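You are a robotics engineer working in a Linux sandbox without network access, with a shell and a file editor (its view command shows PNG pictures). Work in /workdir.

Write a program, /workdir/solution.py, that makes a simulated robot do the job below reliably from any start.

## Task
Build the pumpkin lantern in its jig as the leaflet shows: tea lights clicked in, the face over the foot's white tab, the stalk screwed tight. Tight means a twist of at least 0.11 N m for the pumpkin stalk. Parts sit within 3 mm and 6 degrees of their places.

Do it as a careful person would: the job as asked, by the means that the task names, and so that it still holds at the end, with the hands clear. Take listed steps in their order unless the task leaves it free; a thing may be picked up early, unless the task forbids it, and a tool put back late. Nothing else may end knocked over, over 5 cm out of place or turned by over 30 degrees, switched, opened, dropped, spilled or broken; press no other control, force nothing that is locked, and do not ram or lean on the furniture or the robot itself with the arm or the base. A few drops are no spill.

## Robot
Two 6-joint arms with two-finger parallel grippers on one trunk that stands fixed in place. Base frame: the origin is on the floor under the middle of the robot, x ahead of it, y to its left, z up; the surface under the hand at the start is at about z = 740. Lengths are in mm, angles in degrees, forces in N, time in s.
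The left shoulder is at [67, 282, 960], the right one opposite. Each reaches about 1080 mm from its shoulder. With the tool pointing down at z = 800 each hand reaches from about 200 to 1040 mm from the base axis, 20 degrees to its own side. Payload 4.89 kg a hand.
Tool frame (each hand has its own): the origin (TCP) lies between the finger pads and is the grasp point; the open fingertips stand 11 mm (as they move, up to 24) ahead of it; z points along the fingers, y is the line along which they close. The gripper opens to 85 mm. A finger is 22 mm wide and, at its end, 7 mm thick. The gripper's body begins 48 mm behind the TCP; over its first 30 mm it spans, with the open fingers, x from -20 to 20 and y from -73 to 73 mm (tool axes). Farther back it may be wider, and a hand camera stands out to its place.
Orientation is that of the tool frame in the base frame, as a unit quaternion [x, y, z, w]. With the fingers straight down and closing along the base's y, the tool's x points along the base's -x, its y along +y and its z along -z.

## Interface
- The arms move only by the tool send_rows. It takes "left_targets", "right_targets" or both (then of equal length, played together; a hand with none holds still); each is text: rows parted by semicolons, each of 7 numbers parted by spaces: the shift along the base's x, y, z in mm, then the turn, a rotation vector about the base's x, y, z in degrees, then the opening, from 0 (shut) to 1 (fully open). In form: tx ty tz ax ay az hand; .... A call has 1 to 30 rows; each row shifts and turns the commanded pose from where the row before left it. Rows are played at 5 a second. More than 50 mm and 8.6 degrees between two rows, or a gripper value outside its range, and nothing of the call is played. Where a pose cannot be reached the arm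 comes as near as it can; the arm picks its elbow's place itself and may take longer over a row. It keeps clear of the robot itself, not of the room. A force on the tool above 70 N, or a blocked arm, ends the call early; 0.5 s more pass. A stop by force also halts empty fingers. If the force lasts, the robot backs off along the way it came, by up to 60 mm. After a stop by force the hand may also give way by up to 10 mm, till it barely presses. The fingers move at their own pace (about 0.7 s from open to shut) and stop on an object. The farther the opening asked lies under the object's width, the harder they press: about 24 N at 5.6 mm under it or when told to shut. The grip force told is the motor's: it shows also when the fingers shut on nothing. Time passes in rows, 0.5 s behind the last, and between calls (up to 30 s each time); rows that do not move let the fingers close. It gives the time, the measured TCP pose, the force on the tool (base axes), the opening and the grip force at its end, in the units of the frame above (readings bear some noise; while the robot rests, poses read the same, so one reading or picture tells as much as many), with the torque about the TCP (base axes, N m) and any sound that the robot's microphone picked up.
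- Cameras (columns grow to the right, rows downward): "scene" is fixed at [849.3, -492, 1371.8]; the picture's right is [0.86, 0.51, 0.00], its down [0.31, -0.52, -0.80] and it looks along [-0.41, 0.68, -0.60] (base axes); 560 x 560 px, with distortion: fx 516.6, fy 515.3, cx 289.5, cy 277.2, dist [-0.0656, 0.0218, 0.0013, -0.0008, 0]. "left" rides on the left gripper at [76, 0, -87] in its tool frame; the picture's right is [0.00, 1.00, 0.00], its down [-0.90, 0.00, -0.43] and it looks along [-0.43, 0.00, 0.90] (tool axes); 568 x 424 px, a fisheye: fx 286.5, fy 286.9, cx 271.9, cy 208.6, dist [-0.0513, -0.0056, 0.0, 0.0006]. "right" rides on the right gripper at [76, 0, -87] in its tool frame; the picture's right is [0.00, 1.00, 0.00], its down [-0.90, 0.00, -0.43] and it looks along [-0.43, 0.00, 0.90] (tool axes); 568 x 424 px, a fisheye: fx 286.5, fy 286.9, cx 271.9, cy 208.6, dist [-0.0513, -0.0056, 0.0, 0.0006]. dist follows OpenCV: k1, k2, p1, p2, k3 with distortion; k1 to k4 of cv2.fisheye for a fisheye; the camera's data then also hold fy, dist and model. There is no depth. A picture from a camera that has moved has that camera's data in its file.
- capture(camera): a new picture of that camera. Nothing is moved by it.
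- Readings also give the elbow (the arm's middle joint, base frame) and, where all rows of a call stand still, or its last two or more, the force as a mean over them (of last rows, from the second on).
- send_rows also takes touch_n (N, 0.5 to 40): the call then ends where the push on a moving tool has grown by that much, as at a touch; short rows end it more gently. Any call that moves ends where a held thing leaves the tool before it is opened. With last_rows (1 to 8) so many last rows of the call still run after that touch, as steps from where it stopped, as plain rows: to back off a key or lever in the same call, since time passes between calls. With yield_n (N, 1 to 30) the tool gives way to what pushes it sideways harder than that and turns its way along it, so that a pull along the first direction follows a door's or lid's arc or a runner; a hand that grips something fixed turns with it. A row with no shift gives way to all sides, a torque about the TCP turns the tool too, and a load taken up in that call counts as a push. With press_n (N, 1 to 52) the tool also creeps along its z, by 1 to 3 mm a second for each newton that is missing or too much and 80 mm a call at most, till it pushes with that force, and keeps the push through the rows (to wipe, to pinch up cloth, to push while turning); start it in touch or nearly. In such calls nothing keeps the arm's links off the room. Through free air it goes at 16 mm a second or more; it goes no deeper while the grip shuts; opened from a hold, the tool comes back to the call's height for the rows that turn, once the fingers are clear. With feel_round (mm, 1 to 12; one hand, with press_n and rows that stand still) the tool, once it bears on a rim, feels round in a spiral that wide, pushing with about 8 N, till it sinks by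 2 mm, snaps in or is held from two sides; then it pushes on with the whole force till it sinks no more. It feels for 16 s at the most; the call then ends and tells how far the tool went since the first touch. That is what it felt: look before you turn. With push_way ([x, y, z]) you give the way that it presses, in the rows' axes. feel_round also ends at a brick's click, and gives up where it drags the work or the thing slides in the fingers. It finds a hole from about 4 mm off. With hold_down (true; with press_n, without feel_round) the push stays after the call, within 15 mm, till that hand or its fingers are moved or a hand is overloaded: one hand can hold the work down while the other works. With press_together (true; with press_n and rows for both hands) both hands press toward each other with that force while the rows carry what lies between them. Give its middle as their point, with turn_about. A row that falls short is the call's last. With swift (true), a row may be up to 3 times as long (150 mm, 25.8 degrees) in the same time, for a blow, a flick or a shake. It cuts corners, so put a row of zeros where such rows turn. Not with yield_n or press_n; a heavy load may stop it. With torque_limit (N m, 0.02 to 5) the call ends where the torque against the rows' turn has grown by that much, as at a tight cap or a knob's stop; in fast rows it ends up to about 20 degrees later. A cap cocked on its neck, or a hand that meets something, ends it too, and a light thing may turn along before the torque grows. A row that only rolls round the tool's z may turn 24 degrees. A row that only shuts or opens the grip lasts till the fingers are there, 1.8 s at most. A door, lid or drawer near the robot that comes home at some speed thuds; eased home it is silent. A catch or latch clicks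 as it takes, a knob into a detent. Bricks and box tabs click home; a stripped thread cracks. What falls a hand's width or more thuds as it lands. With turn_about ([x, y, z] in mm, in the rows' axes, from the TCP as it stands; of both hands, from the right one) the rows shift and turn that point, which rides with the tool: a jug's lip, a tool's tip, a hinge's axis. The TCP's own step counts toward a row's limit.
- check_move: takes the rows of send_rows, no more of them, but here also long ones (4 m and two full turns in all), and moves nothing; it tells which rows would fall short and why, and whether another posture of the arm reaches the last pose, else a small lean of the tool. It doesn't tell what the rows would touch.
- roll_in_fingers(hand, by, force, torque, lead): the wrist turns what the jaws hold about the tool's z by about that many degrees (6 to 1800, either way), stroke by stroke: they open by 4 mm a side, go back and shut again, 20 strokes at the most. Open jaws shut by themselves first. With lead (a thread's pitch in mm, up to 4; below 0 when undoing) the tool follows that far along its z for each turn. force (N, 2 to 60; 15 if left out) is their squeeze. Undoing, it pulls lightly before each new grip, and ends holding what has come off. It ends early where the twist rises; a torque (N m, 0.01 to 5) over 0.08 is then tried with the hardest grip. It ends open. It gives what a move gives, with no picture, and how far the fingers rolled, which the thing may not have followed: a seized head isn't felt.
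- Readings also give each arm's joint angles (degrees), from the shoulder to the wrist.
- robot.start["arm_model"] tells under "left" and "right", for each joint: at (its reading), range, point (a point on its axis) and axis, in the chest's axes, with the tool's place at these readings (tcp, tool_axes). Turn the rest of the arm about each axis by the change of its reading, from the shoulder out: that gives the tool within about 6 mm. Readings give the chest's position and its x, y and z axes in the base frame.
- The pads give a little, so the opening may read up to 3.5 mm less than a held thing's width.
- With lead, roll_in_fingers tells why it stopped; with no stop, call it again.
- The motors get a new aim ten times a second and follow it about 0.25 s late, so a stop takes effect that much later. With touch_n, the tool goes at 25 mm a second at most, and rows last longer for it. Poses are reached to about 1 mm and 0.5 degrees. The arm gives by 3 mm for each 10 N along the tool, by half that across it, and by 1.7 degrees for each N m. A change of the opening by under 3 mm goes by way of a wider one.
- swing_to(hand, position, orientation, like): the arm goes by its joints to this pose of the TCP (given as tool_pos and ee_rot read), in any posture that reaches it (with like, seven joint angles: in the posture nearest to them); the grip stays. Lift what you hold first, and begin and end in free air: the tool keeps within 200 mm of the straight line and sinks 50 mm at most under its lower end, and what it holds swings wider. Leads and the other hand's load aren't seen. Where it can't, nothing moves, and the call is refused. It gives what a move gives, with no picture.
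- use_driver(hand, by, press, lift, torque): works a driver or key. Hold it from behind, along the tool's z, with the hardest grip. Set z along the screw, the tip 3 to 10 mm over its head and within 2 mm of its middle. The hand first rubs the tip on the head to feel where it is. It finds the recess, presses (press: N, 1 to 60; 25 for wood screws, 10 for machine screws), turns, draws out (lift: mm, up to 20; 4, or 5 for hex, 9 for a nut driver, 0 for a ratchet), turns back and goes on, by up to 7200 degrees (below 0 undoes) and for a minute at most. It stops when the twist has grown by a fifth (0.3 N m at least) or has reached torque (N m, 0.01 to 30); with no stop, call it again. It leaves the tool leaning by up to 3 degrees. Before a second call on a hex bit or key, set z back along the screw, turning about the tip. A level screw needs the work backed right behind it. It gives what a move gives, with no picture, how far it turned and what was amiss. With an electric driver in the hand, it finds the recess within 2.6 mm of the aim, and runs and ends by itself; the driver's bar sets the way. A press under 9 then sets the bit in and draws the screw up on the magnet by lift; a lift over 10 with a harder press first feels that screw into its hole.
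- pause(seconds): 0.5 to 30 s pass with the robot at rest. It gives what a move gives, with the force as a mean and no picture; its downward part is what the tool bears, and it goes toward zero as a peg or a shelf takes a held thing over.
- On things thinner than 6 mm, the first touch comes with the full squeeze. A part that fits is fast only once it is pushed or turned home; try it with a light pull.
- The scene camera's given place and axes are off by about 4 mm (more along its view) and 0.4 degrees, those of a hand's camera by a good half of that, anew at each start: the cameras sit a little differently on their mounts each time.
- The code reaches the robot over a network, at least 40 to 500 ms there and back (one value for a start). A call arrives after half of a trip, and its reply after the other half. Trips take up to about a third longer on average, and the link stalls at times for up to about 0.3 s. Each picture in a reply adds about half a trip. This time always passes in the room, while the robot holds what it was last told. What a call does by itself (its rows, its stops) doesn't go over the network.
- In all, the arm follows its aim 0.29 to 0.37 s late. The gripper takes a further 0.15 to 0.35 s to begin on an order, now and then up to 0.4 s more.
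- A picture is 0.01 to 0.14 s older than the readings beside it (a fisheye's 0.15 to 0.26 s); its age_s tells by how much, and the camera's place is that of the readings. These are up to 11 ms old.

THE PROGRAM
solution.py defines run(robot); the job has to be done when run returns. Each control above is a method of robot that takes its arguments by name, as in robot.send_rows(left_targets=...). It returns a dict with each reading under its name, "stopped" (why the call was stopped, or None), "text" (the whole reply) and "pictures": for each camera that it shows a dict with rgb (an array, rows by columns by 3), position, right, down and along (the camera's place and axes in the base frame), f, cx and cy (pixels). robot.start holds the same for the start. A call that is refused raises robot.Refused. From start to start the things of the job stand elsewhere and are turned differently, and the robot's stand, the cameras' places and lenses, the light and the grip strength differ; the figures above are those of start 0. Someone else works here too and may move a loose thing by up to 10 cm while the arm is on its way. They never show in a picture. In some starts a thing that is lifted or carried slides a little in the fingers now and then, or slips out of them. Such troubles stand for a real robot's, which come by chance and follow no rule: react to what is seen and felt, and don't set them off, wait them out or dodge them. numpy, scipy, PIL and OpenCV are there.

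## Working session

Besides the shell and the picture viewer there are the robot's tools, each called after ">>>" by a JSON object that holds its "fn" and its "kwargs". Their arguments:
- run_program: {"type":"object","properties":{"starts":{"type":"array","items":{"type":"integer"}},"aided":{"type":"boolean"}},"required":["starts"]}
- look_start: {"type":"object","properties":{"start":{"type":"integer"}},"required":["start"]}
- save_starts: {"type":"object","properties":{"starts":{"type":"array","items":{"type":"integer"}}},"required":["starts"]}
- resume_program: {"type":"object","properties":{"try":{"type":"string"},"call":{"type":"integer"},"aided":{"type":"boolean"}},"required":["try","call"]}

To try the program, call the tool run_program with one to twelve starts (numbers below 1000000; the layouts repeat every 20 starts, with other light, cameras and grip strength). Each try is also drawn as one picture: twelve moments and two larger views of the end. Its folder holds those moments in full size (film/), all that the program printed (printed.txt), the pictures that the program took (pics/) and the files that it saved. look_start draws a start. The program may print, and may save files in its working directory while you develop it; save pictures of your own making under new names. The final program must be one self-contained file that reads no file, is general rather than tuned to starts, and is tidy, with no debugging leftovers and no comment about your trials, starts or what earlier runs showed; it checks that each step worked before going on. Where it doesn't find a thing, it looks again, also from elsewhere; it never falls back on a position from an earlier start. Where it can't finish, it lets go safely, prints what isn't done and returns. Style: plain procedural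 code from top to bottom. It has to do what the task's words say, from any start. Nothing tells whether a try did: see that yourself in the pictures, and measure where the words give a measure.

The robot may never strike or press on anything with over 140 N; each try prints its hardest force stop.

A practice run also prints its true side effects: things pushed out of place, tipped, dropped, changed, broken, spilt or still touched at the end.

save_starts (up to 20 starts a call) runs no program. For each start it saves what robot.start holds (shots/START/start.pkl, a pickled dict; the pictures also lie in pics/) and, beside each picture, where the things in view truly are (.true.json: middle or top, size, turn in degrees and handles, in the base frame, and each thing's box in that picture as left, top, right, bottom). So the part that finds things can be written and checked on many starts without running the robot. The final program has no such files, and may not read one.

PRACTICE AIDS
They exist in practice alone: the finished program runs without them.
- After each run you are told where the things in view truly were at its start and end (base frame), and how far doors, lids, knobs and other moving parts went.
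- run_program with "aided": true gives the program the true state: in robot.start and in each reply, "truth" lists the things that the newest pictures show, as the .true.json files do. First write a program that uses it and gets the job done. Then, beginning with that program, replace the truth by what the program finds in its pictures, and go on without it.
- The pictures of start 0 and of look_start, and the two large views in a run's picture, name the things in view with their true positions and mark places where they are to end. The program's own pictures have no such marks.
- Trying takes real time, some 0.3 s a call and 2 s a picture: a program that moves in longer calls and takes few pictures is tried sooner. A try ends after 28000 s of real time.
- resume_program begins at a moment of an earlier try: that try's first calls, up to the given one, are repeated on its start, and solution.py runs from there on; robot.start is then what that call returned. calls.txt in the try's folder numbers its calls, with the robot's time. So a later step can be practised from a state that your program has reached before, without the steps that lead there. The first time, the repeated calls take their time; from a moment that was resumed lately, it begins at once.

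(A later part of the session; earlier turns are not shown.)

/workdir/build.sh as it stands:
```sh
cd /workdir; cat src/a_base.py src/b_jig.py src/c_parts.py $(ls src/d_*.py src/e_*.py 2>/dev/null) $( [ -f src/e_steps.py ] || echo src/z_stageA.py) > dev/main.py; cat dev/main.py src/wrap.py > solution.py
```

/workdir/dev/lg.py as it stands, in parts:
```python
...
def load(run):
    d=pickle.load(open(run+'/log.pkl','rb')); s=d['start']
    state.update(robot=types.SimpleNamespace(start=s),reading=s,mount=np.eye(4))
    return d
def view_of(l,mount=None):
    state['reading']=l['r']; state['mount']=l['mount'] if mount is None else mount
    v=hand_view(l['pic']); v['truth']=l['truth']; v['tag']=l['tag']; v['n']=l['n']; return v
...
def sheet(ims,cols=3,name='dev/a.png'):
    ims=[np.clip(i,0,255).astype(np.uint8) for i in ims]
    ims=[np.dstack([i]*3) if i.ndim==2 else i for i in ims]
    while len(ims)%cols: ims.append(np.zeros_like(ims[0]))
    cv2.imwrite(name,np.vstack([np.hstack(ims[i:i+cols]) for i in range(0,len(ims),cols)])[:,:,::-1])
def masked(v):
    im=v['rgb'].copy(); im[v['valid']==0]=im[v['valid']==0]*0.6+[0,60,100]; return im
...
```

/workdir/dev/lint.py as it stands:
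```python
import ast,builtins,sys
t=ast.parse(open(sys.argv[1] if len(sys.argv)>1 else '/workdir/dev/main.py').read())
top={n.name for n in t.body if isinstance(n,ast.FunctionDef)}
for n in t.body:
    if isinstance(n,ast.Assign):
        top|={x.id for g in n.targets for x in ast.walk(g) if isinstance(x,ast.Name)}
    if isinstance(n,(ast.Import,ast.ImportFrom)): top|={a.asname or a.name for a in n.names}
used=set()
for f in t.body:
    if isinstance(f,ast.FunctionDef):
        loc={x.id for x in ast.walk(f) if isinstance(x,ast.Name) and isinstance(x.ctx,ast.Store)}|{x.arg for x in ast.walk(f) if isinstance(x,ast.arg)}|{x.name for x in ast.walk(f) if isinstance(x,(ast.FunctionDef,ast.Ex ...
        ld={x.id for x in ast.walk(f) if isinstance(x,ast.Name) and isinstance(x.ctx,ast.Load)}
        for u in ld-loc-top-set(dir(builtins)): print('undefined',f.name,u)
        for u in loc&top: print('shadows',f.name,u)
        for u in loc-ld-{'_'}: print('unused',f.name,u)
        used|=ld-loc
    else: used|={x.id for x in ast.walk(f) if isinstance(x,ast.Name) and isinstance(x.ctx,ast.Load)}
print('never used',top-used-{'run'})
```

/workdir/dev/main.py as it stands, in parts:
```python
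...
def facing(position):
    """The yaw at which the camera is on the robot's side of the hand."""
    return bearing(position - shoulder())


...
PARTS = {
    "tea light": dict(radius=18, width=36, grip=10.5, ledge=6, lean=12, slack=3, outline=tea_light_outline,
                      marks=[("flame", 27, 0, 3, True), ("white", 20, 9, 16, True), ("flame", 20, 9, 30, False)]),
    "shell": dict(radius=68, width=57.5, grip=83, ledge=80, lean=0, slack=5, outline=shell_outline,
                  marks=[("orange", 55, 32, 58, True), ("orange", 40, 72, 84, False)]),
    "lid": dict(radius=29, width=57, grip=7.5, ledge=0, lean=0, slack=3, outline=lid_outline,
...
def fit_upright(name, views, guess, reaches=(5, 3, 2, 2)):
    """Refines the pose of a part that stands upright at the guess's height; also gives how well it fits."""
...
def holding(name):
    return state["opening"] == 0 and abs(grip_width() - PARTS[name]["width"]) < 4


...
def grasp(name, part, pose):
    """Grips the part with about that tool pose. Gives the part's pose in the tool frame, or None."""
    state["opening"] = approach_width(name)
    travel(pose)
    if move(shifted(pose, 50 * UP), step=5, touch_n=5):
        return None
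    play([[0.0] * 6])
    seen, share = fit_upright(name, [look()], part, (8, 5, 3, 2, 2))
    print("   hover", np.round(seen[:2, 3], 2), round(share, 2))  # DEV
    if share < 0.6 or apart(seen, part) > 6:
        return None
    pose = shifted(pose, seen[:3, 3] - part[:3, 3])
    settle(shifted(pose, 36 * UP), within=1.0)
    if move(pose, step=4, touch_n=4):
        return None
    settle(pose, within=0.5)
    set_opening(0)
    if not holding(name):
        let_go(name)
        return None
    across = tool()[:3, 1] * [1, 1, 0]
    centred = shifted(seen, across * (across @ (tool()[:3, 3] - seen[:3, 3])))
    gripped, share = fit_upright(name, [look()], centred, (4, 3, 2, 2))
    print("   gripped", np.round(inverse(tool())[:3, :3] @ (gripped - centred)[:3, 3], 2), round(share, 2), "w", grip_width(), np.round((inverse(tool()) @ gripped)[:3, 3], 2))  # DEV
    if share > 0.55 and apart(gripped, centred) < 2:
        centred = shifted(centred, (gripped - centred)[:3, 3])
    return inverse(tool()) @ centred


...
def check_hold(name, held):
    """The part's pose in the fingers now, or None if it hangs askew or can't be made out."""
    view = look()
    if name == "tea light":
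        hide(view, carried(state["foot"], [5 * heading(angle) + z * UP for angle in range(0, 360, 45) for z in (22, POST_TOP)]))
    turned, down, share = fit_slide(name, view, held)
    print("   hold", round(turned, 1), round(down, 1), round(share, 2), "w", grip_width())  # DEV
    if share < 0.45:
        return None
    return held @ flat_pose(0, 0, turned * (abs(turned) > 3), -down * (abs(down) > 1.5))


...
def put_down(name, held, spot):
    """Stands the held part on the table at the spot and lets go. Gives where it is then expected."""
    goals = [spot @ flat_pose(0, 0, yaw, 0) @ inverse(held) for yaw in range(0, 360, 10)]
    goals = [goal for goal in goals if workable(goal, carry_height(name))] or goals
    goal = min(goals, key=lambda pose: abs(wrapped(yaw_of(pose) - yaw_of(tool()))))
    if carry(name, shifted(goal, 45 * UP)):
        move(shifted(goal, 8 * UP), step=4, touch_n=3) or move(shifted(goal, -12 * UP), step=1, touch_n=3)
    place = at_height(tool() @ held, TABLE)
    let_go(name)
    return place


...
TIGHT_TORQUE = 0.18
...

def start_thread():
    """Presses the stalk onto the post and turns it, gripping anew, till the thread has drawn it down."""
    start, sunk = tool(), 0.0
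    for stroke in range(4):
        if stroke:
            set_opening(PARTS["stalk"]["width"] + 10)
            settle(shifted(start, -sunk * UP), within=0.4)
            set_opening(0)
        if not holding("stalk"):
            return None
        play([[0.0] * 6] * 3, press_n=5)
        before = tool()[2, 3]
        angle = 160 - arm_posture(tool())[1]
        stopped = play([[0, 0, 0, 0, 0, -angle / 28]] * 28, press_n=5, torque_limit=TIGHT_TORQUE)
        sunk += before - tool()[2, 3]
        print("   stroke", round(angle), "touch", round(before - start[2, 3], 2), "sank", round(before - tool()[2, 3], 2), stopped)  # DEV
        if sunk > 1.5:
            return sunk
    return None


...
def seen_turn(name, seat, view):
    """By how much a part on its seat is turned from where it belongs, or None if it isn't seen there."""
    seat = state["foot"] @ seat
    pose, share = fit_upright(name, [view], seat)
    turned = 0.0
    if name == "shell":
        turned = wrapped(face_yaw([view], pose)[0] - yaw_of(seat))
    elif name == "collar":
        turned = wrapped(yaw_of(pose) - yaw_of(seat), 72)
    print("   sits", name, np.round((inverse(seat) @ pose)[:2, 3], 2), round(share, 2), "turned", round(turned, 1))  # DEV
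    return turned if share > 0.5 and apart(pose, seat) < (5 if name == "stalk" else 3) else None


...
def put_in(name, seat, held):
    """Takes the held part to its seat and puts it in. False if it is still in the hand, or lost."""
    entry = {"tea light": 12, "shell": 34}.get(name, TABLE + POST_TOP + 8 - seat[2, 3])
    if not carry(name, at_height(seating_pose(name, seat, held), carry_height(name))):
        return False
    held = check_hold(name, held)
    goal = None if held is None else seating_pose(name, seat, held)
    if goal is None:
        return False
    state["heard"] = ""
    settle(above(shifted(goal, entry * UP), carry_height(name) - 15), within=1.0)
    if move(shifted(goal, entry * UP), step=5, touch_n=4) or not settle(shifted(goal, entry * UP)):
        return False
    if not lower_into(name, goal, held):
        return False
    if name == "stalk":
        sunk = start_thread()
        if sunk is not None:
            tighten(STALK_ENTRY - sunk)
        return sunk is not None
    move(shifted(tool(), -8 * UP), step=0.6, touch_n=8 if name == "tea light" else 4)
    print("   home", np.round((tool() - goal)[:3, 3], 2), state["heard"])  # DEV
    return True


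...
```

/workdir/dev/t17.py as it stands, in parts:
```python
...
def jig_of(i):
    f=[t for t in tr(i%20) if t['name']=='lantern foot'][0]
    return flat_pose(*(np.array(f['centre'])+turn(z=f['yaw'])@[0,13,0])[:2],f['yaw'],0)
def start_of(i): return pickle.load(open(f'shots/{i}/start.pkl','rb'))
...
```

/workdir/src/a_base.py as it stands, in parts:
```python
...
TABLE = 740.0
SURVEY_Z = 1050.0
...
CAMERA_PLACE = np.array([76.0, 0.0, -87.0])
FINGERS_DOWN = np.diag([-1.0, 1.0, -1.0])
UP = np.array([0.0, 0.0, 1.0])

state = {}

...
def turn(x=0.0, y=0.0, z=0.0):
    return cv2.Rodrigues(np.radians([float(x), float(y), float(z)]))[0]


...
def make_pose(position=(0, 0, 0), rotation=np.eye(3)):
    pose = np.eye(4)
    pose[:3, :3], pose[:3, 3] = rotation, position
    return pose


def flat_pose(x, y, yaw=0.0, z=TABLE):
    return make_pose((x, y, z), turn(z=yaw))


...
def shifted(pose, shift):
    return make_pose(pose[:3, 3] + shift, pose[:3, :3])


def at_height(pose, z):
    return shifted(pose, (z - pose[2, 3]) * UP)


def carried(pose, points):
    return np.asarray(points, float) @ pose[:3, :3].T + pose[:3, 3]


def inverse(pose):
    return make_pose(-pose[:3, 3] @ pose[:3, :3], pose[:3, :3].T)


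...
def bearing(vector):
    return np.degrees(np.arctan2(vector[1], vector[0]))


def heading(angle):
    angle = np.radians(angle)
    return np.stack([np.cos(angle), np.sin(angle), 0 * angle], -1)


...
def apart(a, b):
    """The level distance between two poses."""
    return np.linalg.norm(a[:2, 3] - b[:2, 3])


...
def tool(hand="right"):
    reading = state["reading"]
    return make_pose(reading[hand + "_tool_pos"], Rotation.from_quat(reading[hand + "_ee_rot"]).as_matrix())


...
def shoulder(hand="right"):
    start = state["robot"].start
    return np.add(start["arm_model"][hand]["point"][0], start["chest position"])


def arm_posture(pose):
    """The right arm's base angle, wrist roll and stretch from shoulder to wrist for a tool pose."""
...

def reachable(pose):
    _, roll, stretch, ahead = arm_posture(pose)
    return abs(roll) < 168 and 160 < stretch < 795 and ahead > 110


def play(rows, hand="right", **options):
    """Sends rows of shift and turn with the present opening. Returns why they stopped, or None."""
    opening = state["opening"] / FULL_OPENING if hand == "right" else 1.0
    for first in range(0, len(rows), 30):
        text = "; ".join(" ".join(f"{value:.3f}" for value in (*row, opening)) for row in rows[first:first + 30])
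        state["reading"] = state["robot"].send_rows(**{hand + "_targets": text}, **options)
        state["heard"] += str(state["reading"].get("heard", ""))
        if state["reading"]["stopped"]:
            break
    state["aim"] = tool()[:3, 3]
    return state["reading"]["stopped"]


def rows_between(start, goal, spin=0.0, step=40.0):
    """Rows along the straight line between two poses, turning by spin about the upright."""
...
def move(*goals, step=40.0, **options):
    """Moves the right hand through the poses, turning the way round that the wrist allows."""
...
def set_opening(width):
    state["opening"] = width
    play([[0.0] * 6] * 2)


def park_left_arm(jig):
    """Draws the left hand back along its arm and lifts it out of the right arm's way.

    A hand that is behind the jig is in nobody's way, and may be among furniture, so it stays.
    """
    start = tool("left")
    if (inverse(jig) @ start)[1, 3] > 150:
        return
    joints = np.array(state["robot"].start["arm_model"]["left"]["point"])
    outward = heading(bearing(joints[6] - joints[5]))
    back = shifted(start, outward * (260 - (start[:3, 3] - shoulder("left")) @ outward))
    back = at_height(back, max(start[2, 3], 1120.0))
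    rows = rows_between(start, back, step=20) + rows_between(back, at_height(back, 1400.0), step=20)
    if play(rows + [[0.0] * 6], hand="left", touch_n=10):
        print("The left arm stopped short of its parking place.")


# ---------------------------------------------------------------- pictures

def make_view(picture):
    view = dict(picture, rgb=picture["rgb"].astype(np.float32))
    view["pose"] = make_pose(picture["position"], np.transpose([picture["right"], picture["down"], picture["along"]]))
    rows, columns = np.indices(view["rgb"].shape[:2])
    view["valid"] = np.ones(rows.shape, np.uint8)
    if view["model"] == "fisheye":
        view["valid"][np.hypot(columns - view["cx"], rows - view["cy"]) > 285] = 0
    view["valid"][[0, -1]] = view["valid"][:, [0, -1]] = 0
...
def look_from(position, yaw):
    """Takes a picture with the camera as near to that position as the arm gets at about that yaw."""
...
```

```bash
cd /workdir; cat > dev/t18.py <<'E'
from t17 import *
rows=[]
for i in sorted(int(x) for x in os.listdir('shots') if x.isdigit()):
    s=start_of(i); J=jig_of(i); P=np.array(s['arm_model']['left']['point'])+s['chest position']
    out=heading(bearing(P[6]-P[5])); left=heading(bearing(out)+90); post=carried(J,(-330,135,0))-P[0]
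    L=np.array(s['left_tool_pos'])
    rows.append((post@left,i,post@out,(L-P[0])@out,(P[4]-P[0])@left,L[2],bearing(out),*carried(inverse(J),L)[:2],np.linalg.norm((L-s['right_tool_pos'])[:2])))
print('postlat start postalong handalong w1lat z dir  Lx Ly  hands')
for r in sorted(rows):
    if r[0]<200: print(np.array(r))
print(len(rows),np.percentile([r[0] for r in rows],[0,10,25,50,75,100]), np.percentile([r[-1] for r in rows],[0,10,50]))
E
OMP_NUM_THREADS=1 python3 dev/t18.py
```

```text
postlat start postalong handalong w1lat z dir  Lx Ly  hands
[-116.  167.  391.  639.   -7. 1073.    5. -156.  313.  588.]
[ -90.   15.  397.  665.   -7. 1050.    1. -114.  299.  570.]
[ -83.  166.  391.  627.   -7. 1030.   10. -154.  300.  639.]
[ -82.  175.  399.  630.   -7. 1001.    0. -130.  262.  646.]
[ -74.  147.  401.  645.   -7. 1062.   -1. -113.  262.  527.]
[ -57.  139.  555.  506.   -7.  996.    0. -252.   86.  547.]
[ -49.   28.  657.  641.   -7. 1032.  -28. -263.   80.  538.]
[ -46.  159.  556.  428.   -7. 1094.   -1. -244.    6.  443.]
[ -44.   19.  556.  430.   -7. 1022.   -1. -242.    7.  463.]
[ -39.   10.  686.  678.   -7. 1023.  -33. -255.   77.  561.]
[ -38.    8.  658.  649.   -7. 1003.  -29. -251.   80.  575.]
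[ -35.  103.  604.  506.   -7. 1037.    3. -226.   42.  489.]
[ -34.  153.  469.  403.   -7. 1036.    3. -300.   19.  511.]
[ -32.  117.  445.  324.   -7. 1029.   17. -298.  -20.  457.]
[ -30.   13.  469.  406.   -7. 1034.    2. -296.   18.  451.]
[ -20.  113.  470.  414.   -7. 1025.    1. -287.   16.  513.]
[ -19.    4.  436.  386.   -7. 1091.    6. -272.   23.  492.]
[ -13.  143.  605.  570.   -7. 1089.    1. -208.  102.  512.]
[ -11.  187.  407.  388.   -7.  986.  -10. -275.   24.  453.]
[ -11.  184.  436.  391.   -7. 1020.    5. -265.   21.  425.]
[   1.  151.  558.  545.   -7. 1052.   -6. -197.  109.  423.]
[   3.  110.  687.  610.   -7. 1011.  -36. -265.   -8.  550.]
[   3.  119.  558.  464.   -7.  995.   -6. -203.   27.  560.]
[  19.   20.  403.  383.   -7. 1031.    6. -224.   23.  432.]
[  20.  137.  445.  412.   -7. 1062.   10. -224.   19.  403.]
[  22.  134.  437.  380.   -7. 1075.   -9. -284.  -24.  417.]
[  22.  130.  687.  623.   -7. 1095.  -38. -246.  -11.  427.]
[  22.  108.  658.  594.   -7. 1093.  -35. -238.   -6.  584.]
[  22.   14.  437.  381.   -7. 1033.   -9. -283.  -25.  412.]
[  25.  109.  474.  469.   -7. 1002.    4. -213.   28.  469.]
[  31.    3.  604.  446.   -7. 1056.   -3. -174.  -33.  480.]
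[  31.   18.  469.  457.   -7. 1026.   -5. -233.    0.  563.]
[  33.  144.  435.  429.   -7. 1028.   -1. -218.   11.  517.]
[  35.   11.  557.  488.   -7.  999.   -9. -174.   40.  461.]
[  35.  111.  557.  488.   -7. 1043.   -9. -174.   40.  384.]
[  36.  156.  398.  364.   -7. 1046.   -7. -251.  -19.  460.]
[  40.  176.  397.  368.   -7.  993.   -7. -247.  -20.  430.]
[  40.  150.  686.  636.   -6. 1003.  -39. -228.  -14.  395.]
[  41.    0.  402.  403.   -7. 1052.    3. -200.   19.  433.]
[  43.  131.  556.  495.   -7. 1024.  -10. -166.   43.  368.]
[  44.  157.  444.  379.   -7. 1044.    7. -231.  -26.  418.]
[  45.  104.  434.  439.   -7. 1021.   -3. -205.    7.  386.]
[  46.  196.  397.  374.   -7. 1035.   -8. -240.  -22.  524.]
[  48.  124.  434.  443.   -7. 1058.   -3. -201.    6.  384.]
[  49.  177.  443.  383.   -7. 1007.    6. -225.  -27.  478.]
[  52.  133.  468.  476.   -7. 1011.   -8. -210.   -8.  378.]
[  52.  138.  468.  476.   -7. 1002.   -8. -210.   -8.  484.]
[  55.  140.  400.  416.   -7. 1013.    1. -184.   15.  503.]
[  55.   17.  442.  388.   -7. 1069.    5. -219.  -28.  430.]
[  56.  154.  434.  414.   -7. 1010.  -13. -247.  -37.  431.]
[  56.  114.  434.  415.   -7. 1079.  -13. -246.  -37.  430.]
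[  57.  197.  442.  389.   -7. 1052.    5. -217.  -28.  429.]
[  58.  128.  656.  621.   -8. 1095.  -38. -199.  -10.  415.]
[  60.  189.  470.  491.   -7. 1031.    0. -178.   13.  546.]
[  63.  165.  432.  457.   -7. 1003.   -5. -184.    1.  548.]
[  65.  101.  433.  424.   -7. 1061.  -14. -237.  -41.  409.]
[  65.  132.  402.  360.   -7. 1090.  -21. -287.  -63.  602.]
[  65.  100.  399.  427.   -7. 1021.   -1. -170.   12.  456.]
[  66.    9.  470.  426.   -7. 1095.   -1. -221.  -39.  431.]
[  66.  172.  402.  362.   -7. 1047.  -21. -284.  -64.  567.]
[  67.   35.  402.  363.   -7. 1037.  -21. -284.  -64.  484.]
[  68.  105.  431.  461.   -7. 1044.   -6. -179.   -1.  436.]
[  68.    5.  431.  462.   -7. 1062.   -6. -178.   -2.  547.]
[  69.   16.  394.  399.   -7. 1087.  -11. -213.  -30.  428.]
[  73.  148.  655.  632.   -7. 1006.  -39. -184.  -12.  466.]
[  73.  192.  401.  371.   -7. 1060.  -22. -276.  -67.  616.]
[ 75. 145. 430. 640.  -7. 988.  -7. -35. 101. 536.]
[  76.  106.  392.  408.   -7. 1022.  -12. -203.  -34.  413.]
[  77.  136.  392.  409.   -7. 1005.  -13. -202.  -34.  513.]
[  77.  152.  400.  376.   -7. 1061.  -22. -271.  -69.  590.]
[  79.  120.  396.  440.   -7.  989.   -3. -153.    7.  450.]
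[  80.  198.  463.  502.   -7. 1075.  -11. -179.  -22.  376.]
[  80.    1.  430.  440.   -7. 1051.  -16. -219.  -48.  361.]
[  81.  123.  600.  480.   -7.  987.   -8. -134.  -14.  370.]
[  81.  122.  399.  381.   -7. 1070.  -23. -266.  -71.  461.]
[  82.  182.  399.  382.   -7. 1014.  -23. -266.  -71.  609.]
[  87.  115.  398.  389.   -7. 1065.  -24. -258.  -74.  401.]
[  88.  141.  429.  449.   -7. 1030.  -18. -209.  -53.  452.]
[  89.  155.  398.  392.   -7. 1095.  -24. -256.  -75.  521.]
[  89.  186.  389.  423.   -7. 1090.  -14. -187.  -40.  533.]
[  90.  112.  397.  393.   -7. 1014.  -24. -254.  -76.  478.]
[  91.    2.  397.  395.   -7. 1030.  -24. -253.  -77.  547.]
[  92.   12.  397.  396.   -7. 1024.  -25. -252.  -77.  403.]
[  92.  107.  397.  396.   -7. 1002.  -25. -252.  -78.  500.]
[  93.  142.  397.  396.   -7.  996.  -25. -252.  -78.  497.]
[  93.  158.  461.  513.   -7. 1022.  -13. -165.  -28.  448.]
[  95.    6.  388.  430.   -7. 1090.  -15. -179.  -43.  348.]
[  96.  146.  388.  430.   -7. 1054.  -15. -179.  -43.  413.]
[  96.    7.  396.  401.   -7. 1085.  -25. -247.  -80.  436.]
[  97.  162.  396.  402.   -7. 1085.  -25. -246.  -80.  566.]
[  97.  127.  396.  402.   -7. 1084.  -25. -246.  -80.  577.]
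[  97.  116.  387.  432.   -7. 1010.  -16. -177.  -44.  505.]
[  98.  102.  396.  403.   -7. 1084.  -25. -245.  -81.  551.]
[  98.  125.  425.  577.   -7. 1035.  -10.  -72.   33.  436.]
[  99.  118.  460.  519.   -7. 1037.  -13. -158.  -32.  455.]
[ 101.  169.  463.  456.   -7. 1045.   -5. -184.  -49.  473.]
[ 103. 1015.  394.  411.   -7. 1057.  -26. -238.  -84.  530.]
[ 103.  135.  394.  410.   -7. 1005.  -26. -238.  -84.  414.]
[ 105.  126.  385.  442.   -7. 1054.  -17. -167.  -49.  353.]
[ 109.  195.  393.  418.   -7. 1008.  -27. -231.  -88.  406.]
[ 110.   55.  392.  420.   -7. 1027.  -27. -229.  -89.  481.]
[ 111.  121.  423.  474.   -7. 1030.  -21. -183.  -67.  497.]
[ 117.  185.  420.  511.   -7.  989.  -12. -118.  -27.  420.]
[ 126.  149.  457.  530.   -7. 1030.   -8. -115.  -29.  384.]
[ 146.  129.  451.  498.   -7. 1028.  -11. -133.  -70.  410.]
105 [-116.  -37.   22.   58.   89.  146.] [348. 389. 461.]
```

```bash
cd /workdir
grep -n -A12 '^lid' runs/020_start139/out.txt | head -40; cat dev/t10.py; OMP_NUM_THREADS=1 python3 dev/t10.py runs/020_start139 lid | head -30
```

```text
49:lid t 282.8
50-   cand lid [ 341.5 -106. ] 1.0 0.97 0.92
51-   grasp lid cost 0.05 yaw 58 direct True
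52-   hover [ 341.85 -105.87] 0.99
53-   gripped [-0.29 -0.16 -0.  ] 0.99 w 56.4 [-0.37 -0.19 26.7 ]
54-   hold 0.0 2.7 0.16 w 56.1
55:lid t 329.9
56-   cand lid [ 342.3 -106.1] 1.0 1.0 0.92
57-   grasp lid cost 0.05 yaw 58 direct True
58-   hover [ 342.53 -106.14] 0.98
59-   gripped [-0.54 -0.14  0.  ] 0.97 w 57.8 [-0.21 -0.07 27.4 ]
60-   hold -0.0 -0.6 0.97 w 57.8
61-   lower [0. 0.] off [-0.28 -0.21  0.  ] 
62-   home [-0.28 -0.21  0.  ] 
63-   foot [479.73  34.99 -90.11] 1.0
64-   sits lid [0.27 0.48] 0.75 turned 0.0
65-collar t 396.7
66-   cand collar [ 541.9 -181. ] 0.88 1.0 1.0
67-   grasp collar cost 0.0 yaw 26 direct True
from lg import *
# true history of loose things per picture
run=sys.argv[1]; d=load(run); last={}
for i,l in enumerate(d['log']):
    for t in l['truth'] or []:
        if len(sys.argv)>2 and sys.argv[2] not in t['name']: continue
        k=t['name']; seen=last.setdefault(k,[])
        key=(*t['centre'],t['yaw'])
        if not any(np.abs(np.subtract(key,s)).max()<1.5 for s in seen):
            seen.append(key)
            if i>6: print(i,l['n'],l['r']['t'],l['tag'][:30],k,t['centre'],t['yaw'],{a:b for a,b in t.items() if a not in('name','centre','yaw','box','size')} or '')
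30 167 316.0 check_hold/put_in/build_step pumpkin lid [477.0, 34.0, 934.0] -99.0 {'tilt': 0, 'foot_top_z': [927.0, 942.0]}
31 175 333.7 look_from/look_at/locate pumpkin lid [342.0, -106.0, 748.0] -97.0 {'tilt': 0, 'foot_top_z': [740.0, 755.0]}
35 193 365.5 check_hold/put_in/build_step pumpkin lid [477.0, 35.0, 924.0] -120.0 {'tilt': 0, 'foot_top_z': [916.0, 931.0]}
36 210 396.7 look_from/look_at/inspect pumpkin lid [479.0, 35.0, 848.0] -120.0 {'tilt': 0, 'foot_top_z': [841.0, 856.0]}
```

```bash
cd /workdir; cat > dev/t19.py <<'E'
import glob,re,numpy as np,collections
D=collections.defaultdict(list)
for run in sorted(glob.glob('runs/01[46]_*')+glob.glob('runs/02*')+glob.glob('runs/03*')):
    try: txt=open(run+'/out.txt').read()
    except: continue
    for p in re.split(r'\n(?=[\w ]+ t \d)',txt)[1:]:
        nm=p[:3]
        for h in re.findall(r'hover .*\] ([\d.]+)',p): D[nm,'hover'].append(float(h))
        for h in re.findall(r'hold \S+ \S+ ([\d.]+)',p): D[nm,'hold'].append(float(h))
        for a,b,t in re.findall(r'sits .*\[(.*)\] ([\d.]+) turned (\S+)',p):
            D[nm,'sit share'].append(float(b)); D[nm,'sit off'].append(-round(np.hypot(*map(float,a.split())),1))
for k in sorted(D,key=lambda k:k[::-1]): print(k,len(D[k]),sorted(D[k])[:12],'med',np.median(D[k]))
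E
python3 dev/t19.py
```

```text
('col', 'hold') 33 [0.25, 0.35, 0.47, 0.49, 0.51, 0.54, 0.54, 0.55, 0.57, 0.57, 0.57, 0.58] med 0.61
('lid', 'hold') 30 [0.02, 0.09, 0.12, 0.16, 0.16, 0.2, 0.23, 0.26, 0.88, 0.9, 0.9, 0.92] med 0.945
('she', 'hold') 32 [0.02, 0.04, 0.04, 0.11, 0.22, 0.24, 0.63, 0.64, 0.65, 0.69, 0.69, 0.74] med 0.76
('sta', 'hold') 29 [0.03, 0.03, 0.12, 0.16, 0.23, 0.26, 0.35, 0.48, 0.54, 0.56, 0.6, 0.64] med 0.68
('tea', 'hold') 55 [0.1, 0.15, 0.17, 0.23, 0.33, 0.4, 0.42, 0.43, 0.56, 0.57, 0.58, 0.58] med 0.87
('col', 'hover') 36 [0.61, 0.63, 0.65, 0.66, 0.66, 0.66, 0.66, 0.67, 0.67, 0.67, 0.67, 0.7] med 0.73
('lid', 'hover') 32 [0.94, 0.95, 0.96, 0.97, 0.97, 0.97, 0.97, 0.97, 0.97, 0.98, 0.98, 0.98] med 0.99
('she', 'hover') 38 [0.14, 0.15, 0.16, 0.19, 0.21, 0.21, 0.93, 0.93, 0.94, 0.95, 0.95, 0.95] med 0.98
('sta', 'hover') 39 [0.04, 0.65, 0.69, 0.75, 0.75, 0.77, 0.78, 0.78, 0.79, 0.79, 0.8, 0.81] med 0.83
('tea', 'hover') 73 [0.09, 0.1, 0.11, 0.13, 0.14, 0.14, 0.17, 0.21, 0.67, 0.69, 0.69, 0.69] med 0.8
('col', 'sit off') 31 [np.float64(-1.8), np.float64(-1.7), np.float64(-1.4), np.float64(-1.4), np.float64(-1.3), np.float64(-1.3), np.float64(-1.2), np.float64(-1.2), np.float64(-1.1), np.float64(-1.1), np.float64(-1.0), np.float64(-0.9)] med -0.8
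('lid', 'sit off') 30 [np.float64(-1.8), np.float64(-1.7), np.float64(-1.6), np.float64(-1.6), np.float64(-1.5), np.float64(-1.4), np.float64(-1.4), np.float64(-1.3), np.float64(-1.3), np.float64(-1.3), np.float64(-1.3), np.float64(-1.3)] med -1.0
('she', 'sit off') 35 [np.float64(-2.6), np.float64(-2.6), np.float64(-2.3), np.float64(-2.2), np.float64(-2.2), np.float64(-2.1), np.float64(-2.0), np.float64(-2.0), np.float64(-1.9), np.float64(-1.8), np.float64(-1.8), np.float64(-1.8)] med -1.5
('sta', 'sit off') 29 [np.float64(-3.4), np.float64(-2.8), np.float64(-2.5), np.float64(-2.2), np.float64(-2.2), np.float64(-2.2), np.float64(-2.1), np.float64(-2.1), np.float64(-1.7), np.float64(-1.7), np.float64(-1.5), np.float64(-1.5)] med -1.1
('tea', 'sit off') 60 [np.float64(-0.8), np.float64(-0.7), np.float64(-0.7), np.float64(-0.7), np.float64(-0.7), np.float64(-0.7), np.float64(-0.7), np.float64(-0.6), np.float64(-0.6), np.float64(-0.6), np.float64(-0.6), np.float64(-0.6)] med -0.5
('col', 'sit share') 31 [0.69, 0.7, 0.7, 0.7, 0.71, 0.71, 0.71, 0.74, 0.74, 0.75, 0.76, 0.76] med 0.79
('lid', 'sit share') 30 [0.56, 0.58, 0.59, 0.63, 0.63, 0.64, 0.65, 0.65, 0.65, 0.66, 0.66, 0.66] med 0.67
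('she', 'sit share') 35 [0.95, 0.96, 0.96, 0.98, 0.98, 0.98, 0.98, 0.98, 0.98, 0.99, 0.99, 0.99] med 1.0
('sta', 'sit share') 29 [0.79, 0.79, 0.79, 0.81, 0.82, 0.82, 0.82, 0.82, 0.84, 0.85, 0.85, 0.85] med 0.87
('tea', 'sit share') 60 [0.77, 0.78, 0.78, 0.79, 0.79, 0.8, 0.8, 0.8, 0.8, 0.8, 0.8, 0.8] med 0.82
```

```bash
cd /workdir; grep -A1 -E '^(16[0-9]|17[0-4]|19[0-2]) ' runs/020_start139/moves.txt | cut -c1-230 | grep -v '^--'; cat > dev/t20.py <<'E'
from lg import *
d=load('runs/020_start139'); sheet([masked(view_of(d['log'][i])) for i in (29,30,34,35)],2)
E
OMP_NUM_THREADS=1 python3 dev/t20.py
```

```text
160 send_rows {'right_targets': (10, '0.011 0.002 -3.995 0.063 -0.009 -0.004 0.871'), 'touch_n': 4} 
    t 306.4 [342.7, -106.1, 767.6] F [-0.4, -0.3, 0.5] T [-0.02, 0.01, 0.01] w 74.2 0.0 q7 -28.8  
161 send_rows {'right_targets': (2, '-0.553 0.147 -0.279 -0.145 -0.211 -0.032 0.871')} 
    t 307.5 [341.3, -106.0, 767.7] F [0.6, -0.2, 0.2] T [0.0, -0.01, 0.01] w 74.2 0.1 q7 -28.4  
162 send_rows {'right_targets': (2, '0.357 0.082 -0.344 0.300 0.167 -0.032 0.871')} 
    t 308.6 [341.8, -105.3, 766.8] F [-0.3, 0.6, 0.5] T [0.01, -0.01, -0.01] w 74.2 0.0 q7 -28.7  
163 send_rows {'right_targets': (2, '0.032 -0.373 0.241 -0.467 0.134 -0.032 0.871')} 
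    t 309.8 [342.0, -106.0, 766.5] F [0.1, -0.4, 0.2] T [0.03, 0.01, 0.01] w 74.2 0.0 q7 -28.7  
164 send_rows {'right_targets': (2, '0.000 0.000 0.000 0.000 0.000 0.000 0.000')} 
    t 312.1 [342.0, -106.0, 766.7] F [-0.2, 0.9, 0.2] T [0.01, 0.02, 0.01] w 56.4 36.4 q7 -28.6  
166 send_rows {'right_targets': (15, '0.000 0.000 29.717 0.000 0.000 0.000 0.000')} 
    t 316.0 [477.8, 34.4, 947.1] F [1.3, -0.1, 0.2] T [-0.04, -0.01, 0.02] w 56.1 35.1 q7 -0.9  
168 send_rows {'right_targets': (14, '-0.558 -0.271 0.735 0.000 0.000 0.000 0.000')} 
    t 319.7 [339.9, -105.4, 808.7] F [-0.9, -0.2, -0.3] T [-0.01, 0.02, 0.02] w 56.1 34.8 q7 -7.9  
169 send_rows {'right_targets': (10, '0.088 -0.045 -3.894 0.014 0.045 0.038 0.000'), 'touch_n': 3} 
    t 322.4 [342.0, -104.8, 775.1] F [-0.4, 0.1, -0.1] T [-0.01, 0.0, 0.01] w 56.1 34.7 q7 -8.7  
170 send_rows {'right_targets': (22, '-0.027 -0.038 -0.965 -0.004 -0.002 -0.006 0.000'), 'touch_n': 3} 
    t 326.5 [342.8, -105.7, 760.1] F [0.2, -0.7, 0.1] T [0.02, -0.05, 0.01] w 56.1 35.0 q7 -8.9 stopped in row 17 (right hand): the force on the tool changed by as much as was asked; the commanded pose now lies on the row's line, 
171 send_rows {'right_targets': (2, '0.000 0.000 0.000 0.000 0.000 0.000 0.812')} 
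    t 328.0 [342.8, -105.7, 760.1] F [0.4, 0.0, 0.5] T [0.02, -0.02, 0.0] w 68.8 0.1 q7 -8.9  
172 send_rows {'right_targets': (6, '0.000 0.000 36.980 0.000 0.000 0.000 0.812')} 
    t 329.9 [344.0, -105.8, 947.2] F [0.2, -0.2, 0.8] T [-0.01, 0.0, -0.01] w 68.8 0.1 q7 -8.9  
173 send_rows {'right_targets': (9, '0.420 -0.035 0.770 0.000 0.000 0.000 1.000')} 
    t 332.8 [341.1, -123.3, 999.1] F [-0.2, -0.4, 0.7] T [0.01, 0.0, 0.01] w 85.0 0.0 q7 -53.6  
174 send_rows {'right_targets': (1, '0.000 0.000 0.000 0.000 0.000 0.000 1.000')} 
    t 333.7 [341.1, -123.3, 999.0] F [0.1, 0.5, -0.7] T [0.0, 0.02, 0.04] w 85.0 0.1 q7 -53.6  
190 send_rows {'right_targets': (2, '0.000 0.000 0.000 0.000 0.000 0.000 0.000')} 
    t 361.6 [342.9, -106.0, 767.4] F [0.8, 0.5, 0.9] T [0.0, 0.01, -0.04] w 57.8 36.7 q7 -28.4  
192 send_rows {'right_targets': (15, '0.000 0.000 29.600 0.000 0.000 0.000 0.000')} 
    t 365.5 [478.0, 35.0, 943.6] F [-0.2, -0.7, -1.3] T [0.03, -0.01, -0.02] w 57.8 36.1 q7 -0.4  
```

View /workdir/dev/a.png

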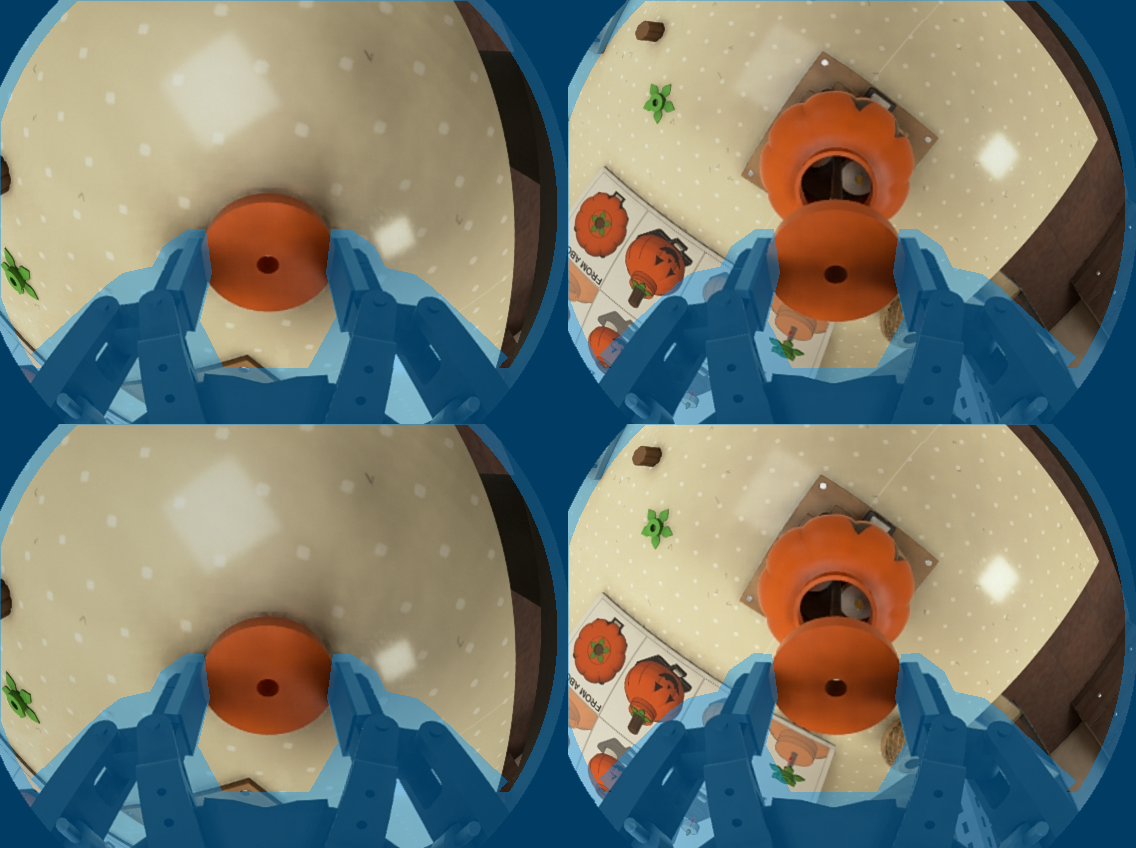

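```bash
cd /workdir; grep -h -B3 '   home' runs/016_*/out.txt runs/020_*/out.txt | grep -c 'home.*snap'; for f in runs/01[46]_*/out.txt runs/020_*/out.txt; do n=$(grep -c 'home.*snap' $f); [ $n -ne 2 ] && echo $f $n; done; python3 - <<'E'
import glob,re,collections
D=collections.defaultdict(list)
for run in sorted(glob.glob('runs/016_*')+glob.glob('runs/02*')):
    for p in re.split(r'\n(?=[\w ]+ t \d)',open(run+'/out.txt').read())[1:]:
        for t,d,h in re.findall(r'hold (\S+) (\S+) ([\d.]+)',p): D[p[:3]].append((float(d),float(h)))
        for z in re.findall(r'home \[.* (\S+?) *\]',p): D['home '+p[:3]].append((float(z),0))
for k in D: print(k,sorted(d for d,h in D[k]),'\n     ',sorted(h for d,h in D[k])[:8])
E
```

```text
40
runs/020_start145/out.txt 0
tea [-0.7, -0.7, -0.6, -0.4, -0.3, -0.2, -0.1, -0.1, -0.1, 0.0, -0.0, -0.0, -0.0, 0.0, 0.1, 0.1, 0.1, 0.1, 0.3, 0.3, 0.4, 0.4, 0.4, 0.5, 0.6, 0.6, 0.6, 0.6, 0.6, 0.7, 0.8, 0.8, 0.9, 0.9, 0.9, 1.0, 1.1, 1.2, 2.5, 2.8, 5.0, 5.7, 6.4] 
      [0.57, 0.58, 0.8, 0.81, 0.81, 0.81, 0.82, 0.83]
home tea [-0.78, -0.71, -0.42, -0.4, -0.21, -0.2, -0.2, -0.2, -0.2, -0.1, -0.1, -0.1, -0.1, -0.1, -0.1, -0.0, -0.0, -0.0, 0.0, 0.0, 0.1, 0.1, 0.1, 0.1, 0.1, 0.1, 0.1, 0.16, 0.2, 0.2, 0.2, 0.2, 0.2, 0.2, 0.2, 0.2, 0.3, 0.4, 0.4, 1.8] 
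      [0, 0, 0, 0, 0, 0, 0, 0]
she [-1.1, -1.1, -0.8, -0.8, -0.8, -0.8, -0.6, -0.6, -0.6, -0.6, -0.5, -0.5, -0.5, -0.4, -0.4, -0.4, -0.2, -0.2, -0.1, -0.1, -0.1, -0.1, 2.1, 5.3] 
      [0.63, 0.64, 0.65, 0.69, 0.69, 0.74, 0.74, 0.74]
home she [-0.4, -0.2, -0.2, -0.1, -0.1, -0.1, -0.1, -0.07, 0.0, 0.0, 0.0, 0.1, 0.1, 0.1, 0.1, 0.1, 0.2, 0.3, 0.3, 1.68] 
      [0, 0, 0, 0, 0, 0, 0, 0]
lid [-0.7, -0.6, -0.5, -0.5, -0.4, -0.3, -0.3, -0.2, -0.2, -0.2, -0.2, -0.0, -0.0, 0.0, 0.1, 0.1, 0.1, 0.2, 0.2, 0.2, 0.3, 0.3, 2.7] 
      [0.16, 0.88, 0.9, 0.9, 0.92, 0.93, 0.94, 0.94]
home lid [-0.2, -0.2, -0.1, -0.1, -0.1, 0.0, 0.0, 0.0, 0.0, 0.0, 0.0, 0.1, 0.1, 0.1, 0.1, 0.1, 0.2, 0.2, 0.3, 0.4] 
      [0, 0, 0, 0, 0, 0, 0, 0]
col [-1.1, -1.1, -0.9, -0.7, -0.7, -0.7, -0.5, -0.5, -0.4, -0.3, -0.3, -0.3, -0.2, -0.2, -0.1, -0.0, 0.1, 0.3, 0.4, 0.5, 0.8, 1.2, 1.4] 
      [0.49, 0.51, 0.54, 0.54, 0.55, 0.57, 0.57, 0.57]
home col [-0.3, -0.2, -0.2, -0.2, -0.1, -0.1, -0.1, -0.0, 0.0, 0.0, -0.0, 0.0, 0.0, 0.1, 0.1, 0.1, 0.1, 0.1, 0.2, 0.2] 
      [0, 0, 0, 0, 0, 0, 0, 0]
sta [-0.9, -0.5, -0.5, -0.4, -0.2, -0.2, -0.2, -0.1, -0.1, 0.0, 0.1, 0.1, 0.1, 0.2, 0.3, 0.3, 0.3, 0.4, 0.5, 0.5, 0.6, 0.8] 
      [0.48, 0.54, 0.56, 0.6, 0.64, 0.64, 0.65, 0.68]
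```

```bash
cd /workdir; cat > dev/t21.py <<'E'
from lg import *
import re,collections
N=collections.defaultdict(list); C=collections.defaultdict(list)
for run in sorted(glob.glob('runs/016_*')+glob.glob('runs/020_*')):
    txt=open(run+'/out.txt').read()
    if 'built' not in txt: continue
    for p in re.split(r'\n(?=[\w ]+ t \d)',txt)[1:]:
        m=re.search(r'cand ([a-z ]+) \[.*\] (\S+) (\S+) (\S+)',p.split('\n')[1])
        if m: C[m.group(1)].append([float(m.group(k)) for k in (2,3,4)])
    d=load(run); V=[view_of(l) for l in d['log'] if 'inspect' in l['tag']]
    F=[np.array(x.split(),float) for x in re.findall(r'foot \[(.*)\]',txt)]
    names=re.findall(r'sits ([a-z ]+) \[',txt)
    for v,f,n in zip(V,F,names):
        nxt={'tea light':('shell',14),'shell':('lid',101),'lid':('collar',116),'collar':('stalk',125)}.get(n)
        if nxt:
            seat=flat_pose(*f)@flat_pose(0,0,z=nxt[1]); pose,share=fit_upright(nxt[0],[v],seat); N[nxt[0]].append((round(share,2),round(apart(pose,seat),1)))
for k in N: print('neg',k,[(float(a),float(b)) for a,b in sorted(N[k])[::-1][:8]])
for k in C: print('cand',k,np.sort(C[k],0)[:5].T.tolist())
E
OMP_NUM_THREADS=1 python3 dev/t21.py
```

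```text
neg shell [(0.4, 1.6), (0.37, 2.1), (0.36, 0.9), (0.36, 0.8), (0.35, 3.3), (0.33, 2.1), (0.33, 1.4), (0.32, 3.1)]
neg lid [(0.63, 1.4), (0.61, 1.6), (0.6, 1.3), (0.6, 0.9), (0.6, 0.8), (0.59, 1.8), (0.58, 1.8), (0.58, 1.6)]
neg collar [(0.2, 2.8), (0.2, 2.3), (0.19, 3.2), (0.18, 4.3), (0.18, 2.7), (0.18, 2.6), (0.17, 2.7), (0.17, 2.6)]
neg stalk [(0.37, 3.8), (0.37, 3.7), (0.37, 3.5), (0.37, 2.7), (0.37, 2.7), (0.35, 3.5), (0.34, 3.2), (0.34, 3.0)]
cand tea light [[0.68, 0.72, 0.72, 0.74, 0.75], [0.6, 0.61, 0.62, 0.63, 0.64], [0.71, 0.72, 0.77, 0.82, 0.82]]
cand shell [[0.96, 0.98, 0.99, 1.0, 1.0], [0.85, 0.86, 0.91, 0.93, 0.93], [0.8, 0.81, 0.81, 0.82, 0.85]]
cand lid [[0.52, 0.53, 0.64, 0.78, 0.82], [0.93, 0.95, 0.95, 0.96, 0.96], [0.77, 0.82, 0.83, 0.85, 0.85]]
cand collar [[0.86, 0.86, 0.87, 0.87, 0.87], [0.95, 0.95, 0.97, 0.98, 0.98], [0.76, 0.79, 0.81, 0.82, 0.9]]
cand stalk [[1.0, 1.0, 1.0, 1.0, 1.0], [0.92, 0.96, 0.96, 0.97, 0.98], [0.76, 0.77, 0.77, 0.79, 0.89]]
```

```bash
cd /workdir; python3 - <<'E'
import re
def sub(path, old, new):
    s=open(path).read(); assert s.count(old)==1,(path,old,s.count(old)); open(path,'w').write(s.replace(old,new))
A='src/a_base.py'
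sub(A,'''UP = np.array([0.0, 0.0, 1.0])
''','''UP = np.array([0.0, 0.0, 1.0])
RACK_POST = np.array([-330.0, 135.0, 0.0])  # the upright of the rack beside the table, in the jig's frame
''')
sub(A,'''def reachable(pose):
    _, roll, stretch, ahead = arm_posture(pose)
    return abs(roll) < 168 and 160 < stretch < 795 and ahead > 110
''','''def reachable(pose):
    """Whether the right arm can take the pose, with hand, camera and wrist clear of the tall obstacles."""
    _, roll, stretch, ahead = arm_posture(pose)
    corners = carried(pose, [(0, -75, -60), (0, 75, -60), (98, 0, -100), (0, 0, -242)])
    clear = all(np.hypot(*(corners - place).T[:2]).min() > room for place, room in state["obstacles"])
    return clear and abs(roll) < 168 and 160 < stretch < 795 and ahead > 110
''')
s=open(A).read(); i=s.index('def park_left_arm'); j=s.index('# ---------------------------------------------------------------- pictures')
s=s[:i]+'''def park_left_arm(jig):
    """Draws the left hand back along its arm and lifts it out of the right arm's way.

    The rack's upright can catch the wrist. An arm that reaches past it on the table's side swings
    away from it first. One that reaches round its far side is behind the work, and stays there.
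    """
    start, base, post = tool("left"), shoulder("left"), carried(jig, RACK_POST)
    joints = np.array(state["robot"].start["arm_model"]["left"]["point"])
    direction = bearing(joints[6] - joints[5])
    ahead, aside, _ = (post - base) @ turn(z=direction)
    reach = (start[:3, 3] - base) @ heading(direction)
    past = reach > ahead + 60
    state["obstacles"] = [(post, 60)]
    if past and aside < 0:
        state["obstacles"].append((start[:3, 3], 130))
        return
    swing = -np.degrees(max(0, 140 - aside) / ahead) if past else 0.0
    swung = make_pose(base + turn(z=swing) @ (start[:3, 3] - base), start[:3, :3])
    back = at_height(shifted(swung, (260 - reach) * heading(direction + swing)), max(start[2, 3], 1120.0))
    way = [start, swung, back, at_height(back, 1400.0)]
    rows = [row for pair in zip(way, way[1:]) for row in rows_between(*pair, step=20)]
    if play(rows + [[0.0] * 6], hand="left", touch_n=10) or tool("left")[2, 3] < 1380:
        raise RuntimeError("the left arm could not be parked")


'''+s[j:]
open(A,'w').write(s)
D='src/d_handle.py'
sub(D,'if share < 0.6 or apart(seen, part) > 6:','if share < 0.45 or apart(seen, part) > 6:')
sub(D,'''    if share < 0.45:
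        return None
    return held''','''    if share < 0.45 or down < -2:
        return None
    return held''')
sub(D,'''"""The part's pose in the fingers now, or None if it hangs askew or can't be made out."""''','''"""The part's pose in the fingers now, or None if it has ridden up, hangs askew or can't be made out."""''')
sub(D,'''    place = at_height(tool() @ held, TABLE)
''','''    if not holding(name):
        print(f"The {name} slipped out of the fingers.")
    place = at_height(tool() @ held, TABLE)
''')
E_='src/e_steps.py'
sub(E_,'''    return turned if share > 0.5 and apart(pose, seat) < (5 if name == "stalk" else 3) else None''','''    return turned if share > 0.45 and apart(pose, seat) < 5 else None''')
sub(E_,'''def start_thread():''','''def click_in():
    """Pushes the tea light down its socket till it is heard to click, gripping it higher up if need be."""
    for force in (8, 12, 16):
        if force > 8:
            set_opening(PARTS["tea light"]["width"] + 10)
            move(shifted(tool(), 4 * UP))
            set_opening(0)
        move(shifted(tool(), -8 * UP), step=0.6, touch_n=force)
        if "snap" in state["heard"]:
            return
    raise RuntimeError("the tea light did not click in")


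def start_thread():''')
sub(E_,'''    move(shifted(tool(), -8 * UP), step=0.6, touch_n=8 if name == "tea light" else 4)
''','''    if name == "tea light":
        click_in()
    else:
        move(shifted(tool(), -8 * UP), step=0.6, touch_n=4)
''')
sub(E_,'''        stopped = play([[0, 0, 0, 0, 0, -angle / 28]] * 28, press_n=5, torque_limit=TIGHT_TORQUE)''','''        play([[0, 0, 0, 0, 0, -angle / 28]] * 28, press_n=5, torque_limit=TIGHT_TORQUE)''')
sub(E_,'''round(before - tool()[2, 3], 2), stopped)  # DEV''','''round(before - tool()[2, 3], 2), state["reading"]["stopped"])  # DEV''')
sub(E_,'''    state["aim"] = tool()[:3, 3]
    done = 0''','''    state.update(aim=tool()[:3, 3], obstacles=[(tool("left")[:3, 3], 250)])
    done = 0''')
sub('dev/lg.py',"reading=s,mount=np.eye(4))","reading=s,mount=np.eye(4),obstacles=[])")
E
sh build.sh; python3 dev/lint.py dev/main.py
cat > dev/t22.py <<'E'
# dry run of the confirm viewpoint and the parking path over all saved starts
from t17 import *
import main
class Stop(Exception): pass
out=[]
for i in sorted(int(x) for x in os.listdir('shots') if x.isdigit()):
    s=start_of(i); J=jig_of(i); state.update(robot=types.SimpleNamespace(start=s),reading=s,mount=np.eye(4),opening=85.0,obstacles=[(np.array(s['left_tool_pos']),250)])
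    got={}
    def trav(p): got['view']=p; raise Stop
    main.travel=trav
    beside=J[:3,3]+turn(z=facing(J[:3,3]))@(-50,-120,SURVEY_Z)
    try: look_from(beside,facing(beside))
    except Stop: pass
    cam=carried(got['view'],CAMERA_PLACE)
    def pl(rows,**k): got['rows']=np.array(rows); raise Stop
    main.play=pl
    try: park_left_arm(J)
    except Stop: pass
    path=np.array(s['left_tool_pos'])+np.cumsum(got['rows'][:,:3],0) if 'rows' in got else np.array([s['left_tool_pos']])
    out.append([i,np.linalg.norm((cam-beside)[:2]),*carried(inverse(J),cam)[:2],*carried(inverse(J),got['view'][:3,3])[:2],np.linalg.norm((path-got['view'][:3,3])[:,:2],axis=1).min(),len(path),np.linalg.norm(path[0]-s['left_tool_pos'])])
out=np.array(out); print('start shift camxy tcpxy mindist rows swing1')
print(out[(out[:,1]>50)|(out[:,-1]>1)|(out[:,-2]==1)]); print((out[:,1]>10).sum(),len(out),out[:,6].min())
E
OMP_NUM_THREADS=1 python3 dev/t22.py
```

```text
unused label_outline eye
unused pads_outline eye
unused shell_outline eye
unused collar_outline eye
never used set()
start shift camxy tcpxy mindist rows swing1
[[   9.   60.  108. -113.  154.  -81.  377.   25.    0.]
 [  15.    0.  114.  -63.  130.   -9.  393.    1.    0.]
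 [  17.   60.  114. -106.  158.  -71.  380.   23.    0.]
 [ 109.   60.  108. -113.   76.  -66.  303.   28.    0.]
 [ 117.   60.  114. -106.   79.  -62.  380.   22.    0.]
 [ 123.  100.  178.  -27.  186.   29.  323.   29.    0.]
 [ 125.  220.   76. -270.  122. -238.  278.   35.   19.]
 [ 129.  240.   75. -290.  121. -258.  316.   29.    0.]
 [ 137.   60.  114. -106.   79.  -62.  314.   25.    0.]
 [ 145.  160.   87. -211.  134. -180.  231.   41.   20.]
 [ 147.    0.  114.  -63.  130.   -9.  364.    1.    0.]
 [ 149.  220.   79. -270.  125. -238.  304.   31.   16.]
 [ 157.   60.  114. -106.   79.  -62.  312.   24.    0.]
 [ 166.    0.  118.  -54.  130.    1.  412.    1.    0.]
 [ 167.    0.  114.  -63.  130.   -9.  431.    1.    0.]
 [ 169.   60.  108. -113.  154.  -81.  340.   27.    0.]
 [ 175.    0.  114.  -63.  130.   -9.  376.    1.    0.]
 [ 177.   60.  114. -106.  158.  -71.  386.   25.    0.]
 [ 185.  220.   76. -270.  122. -238.  297.   32.   14.]
 [ 189.   60.  108. -113.  154.  -81.  345.   29.    0.]
 [ 197.   60.  114. -106.  158.  -71.  378.   24.    0.]]
24 105 230.6501405969276
```

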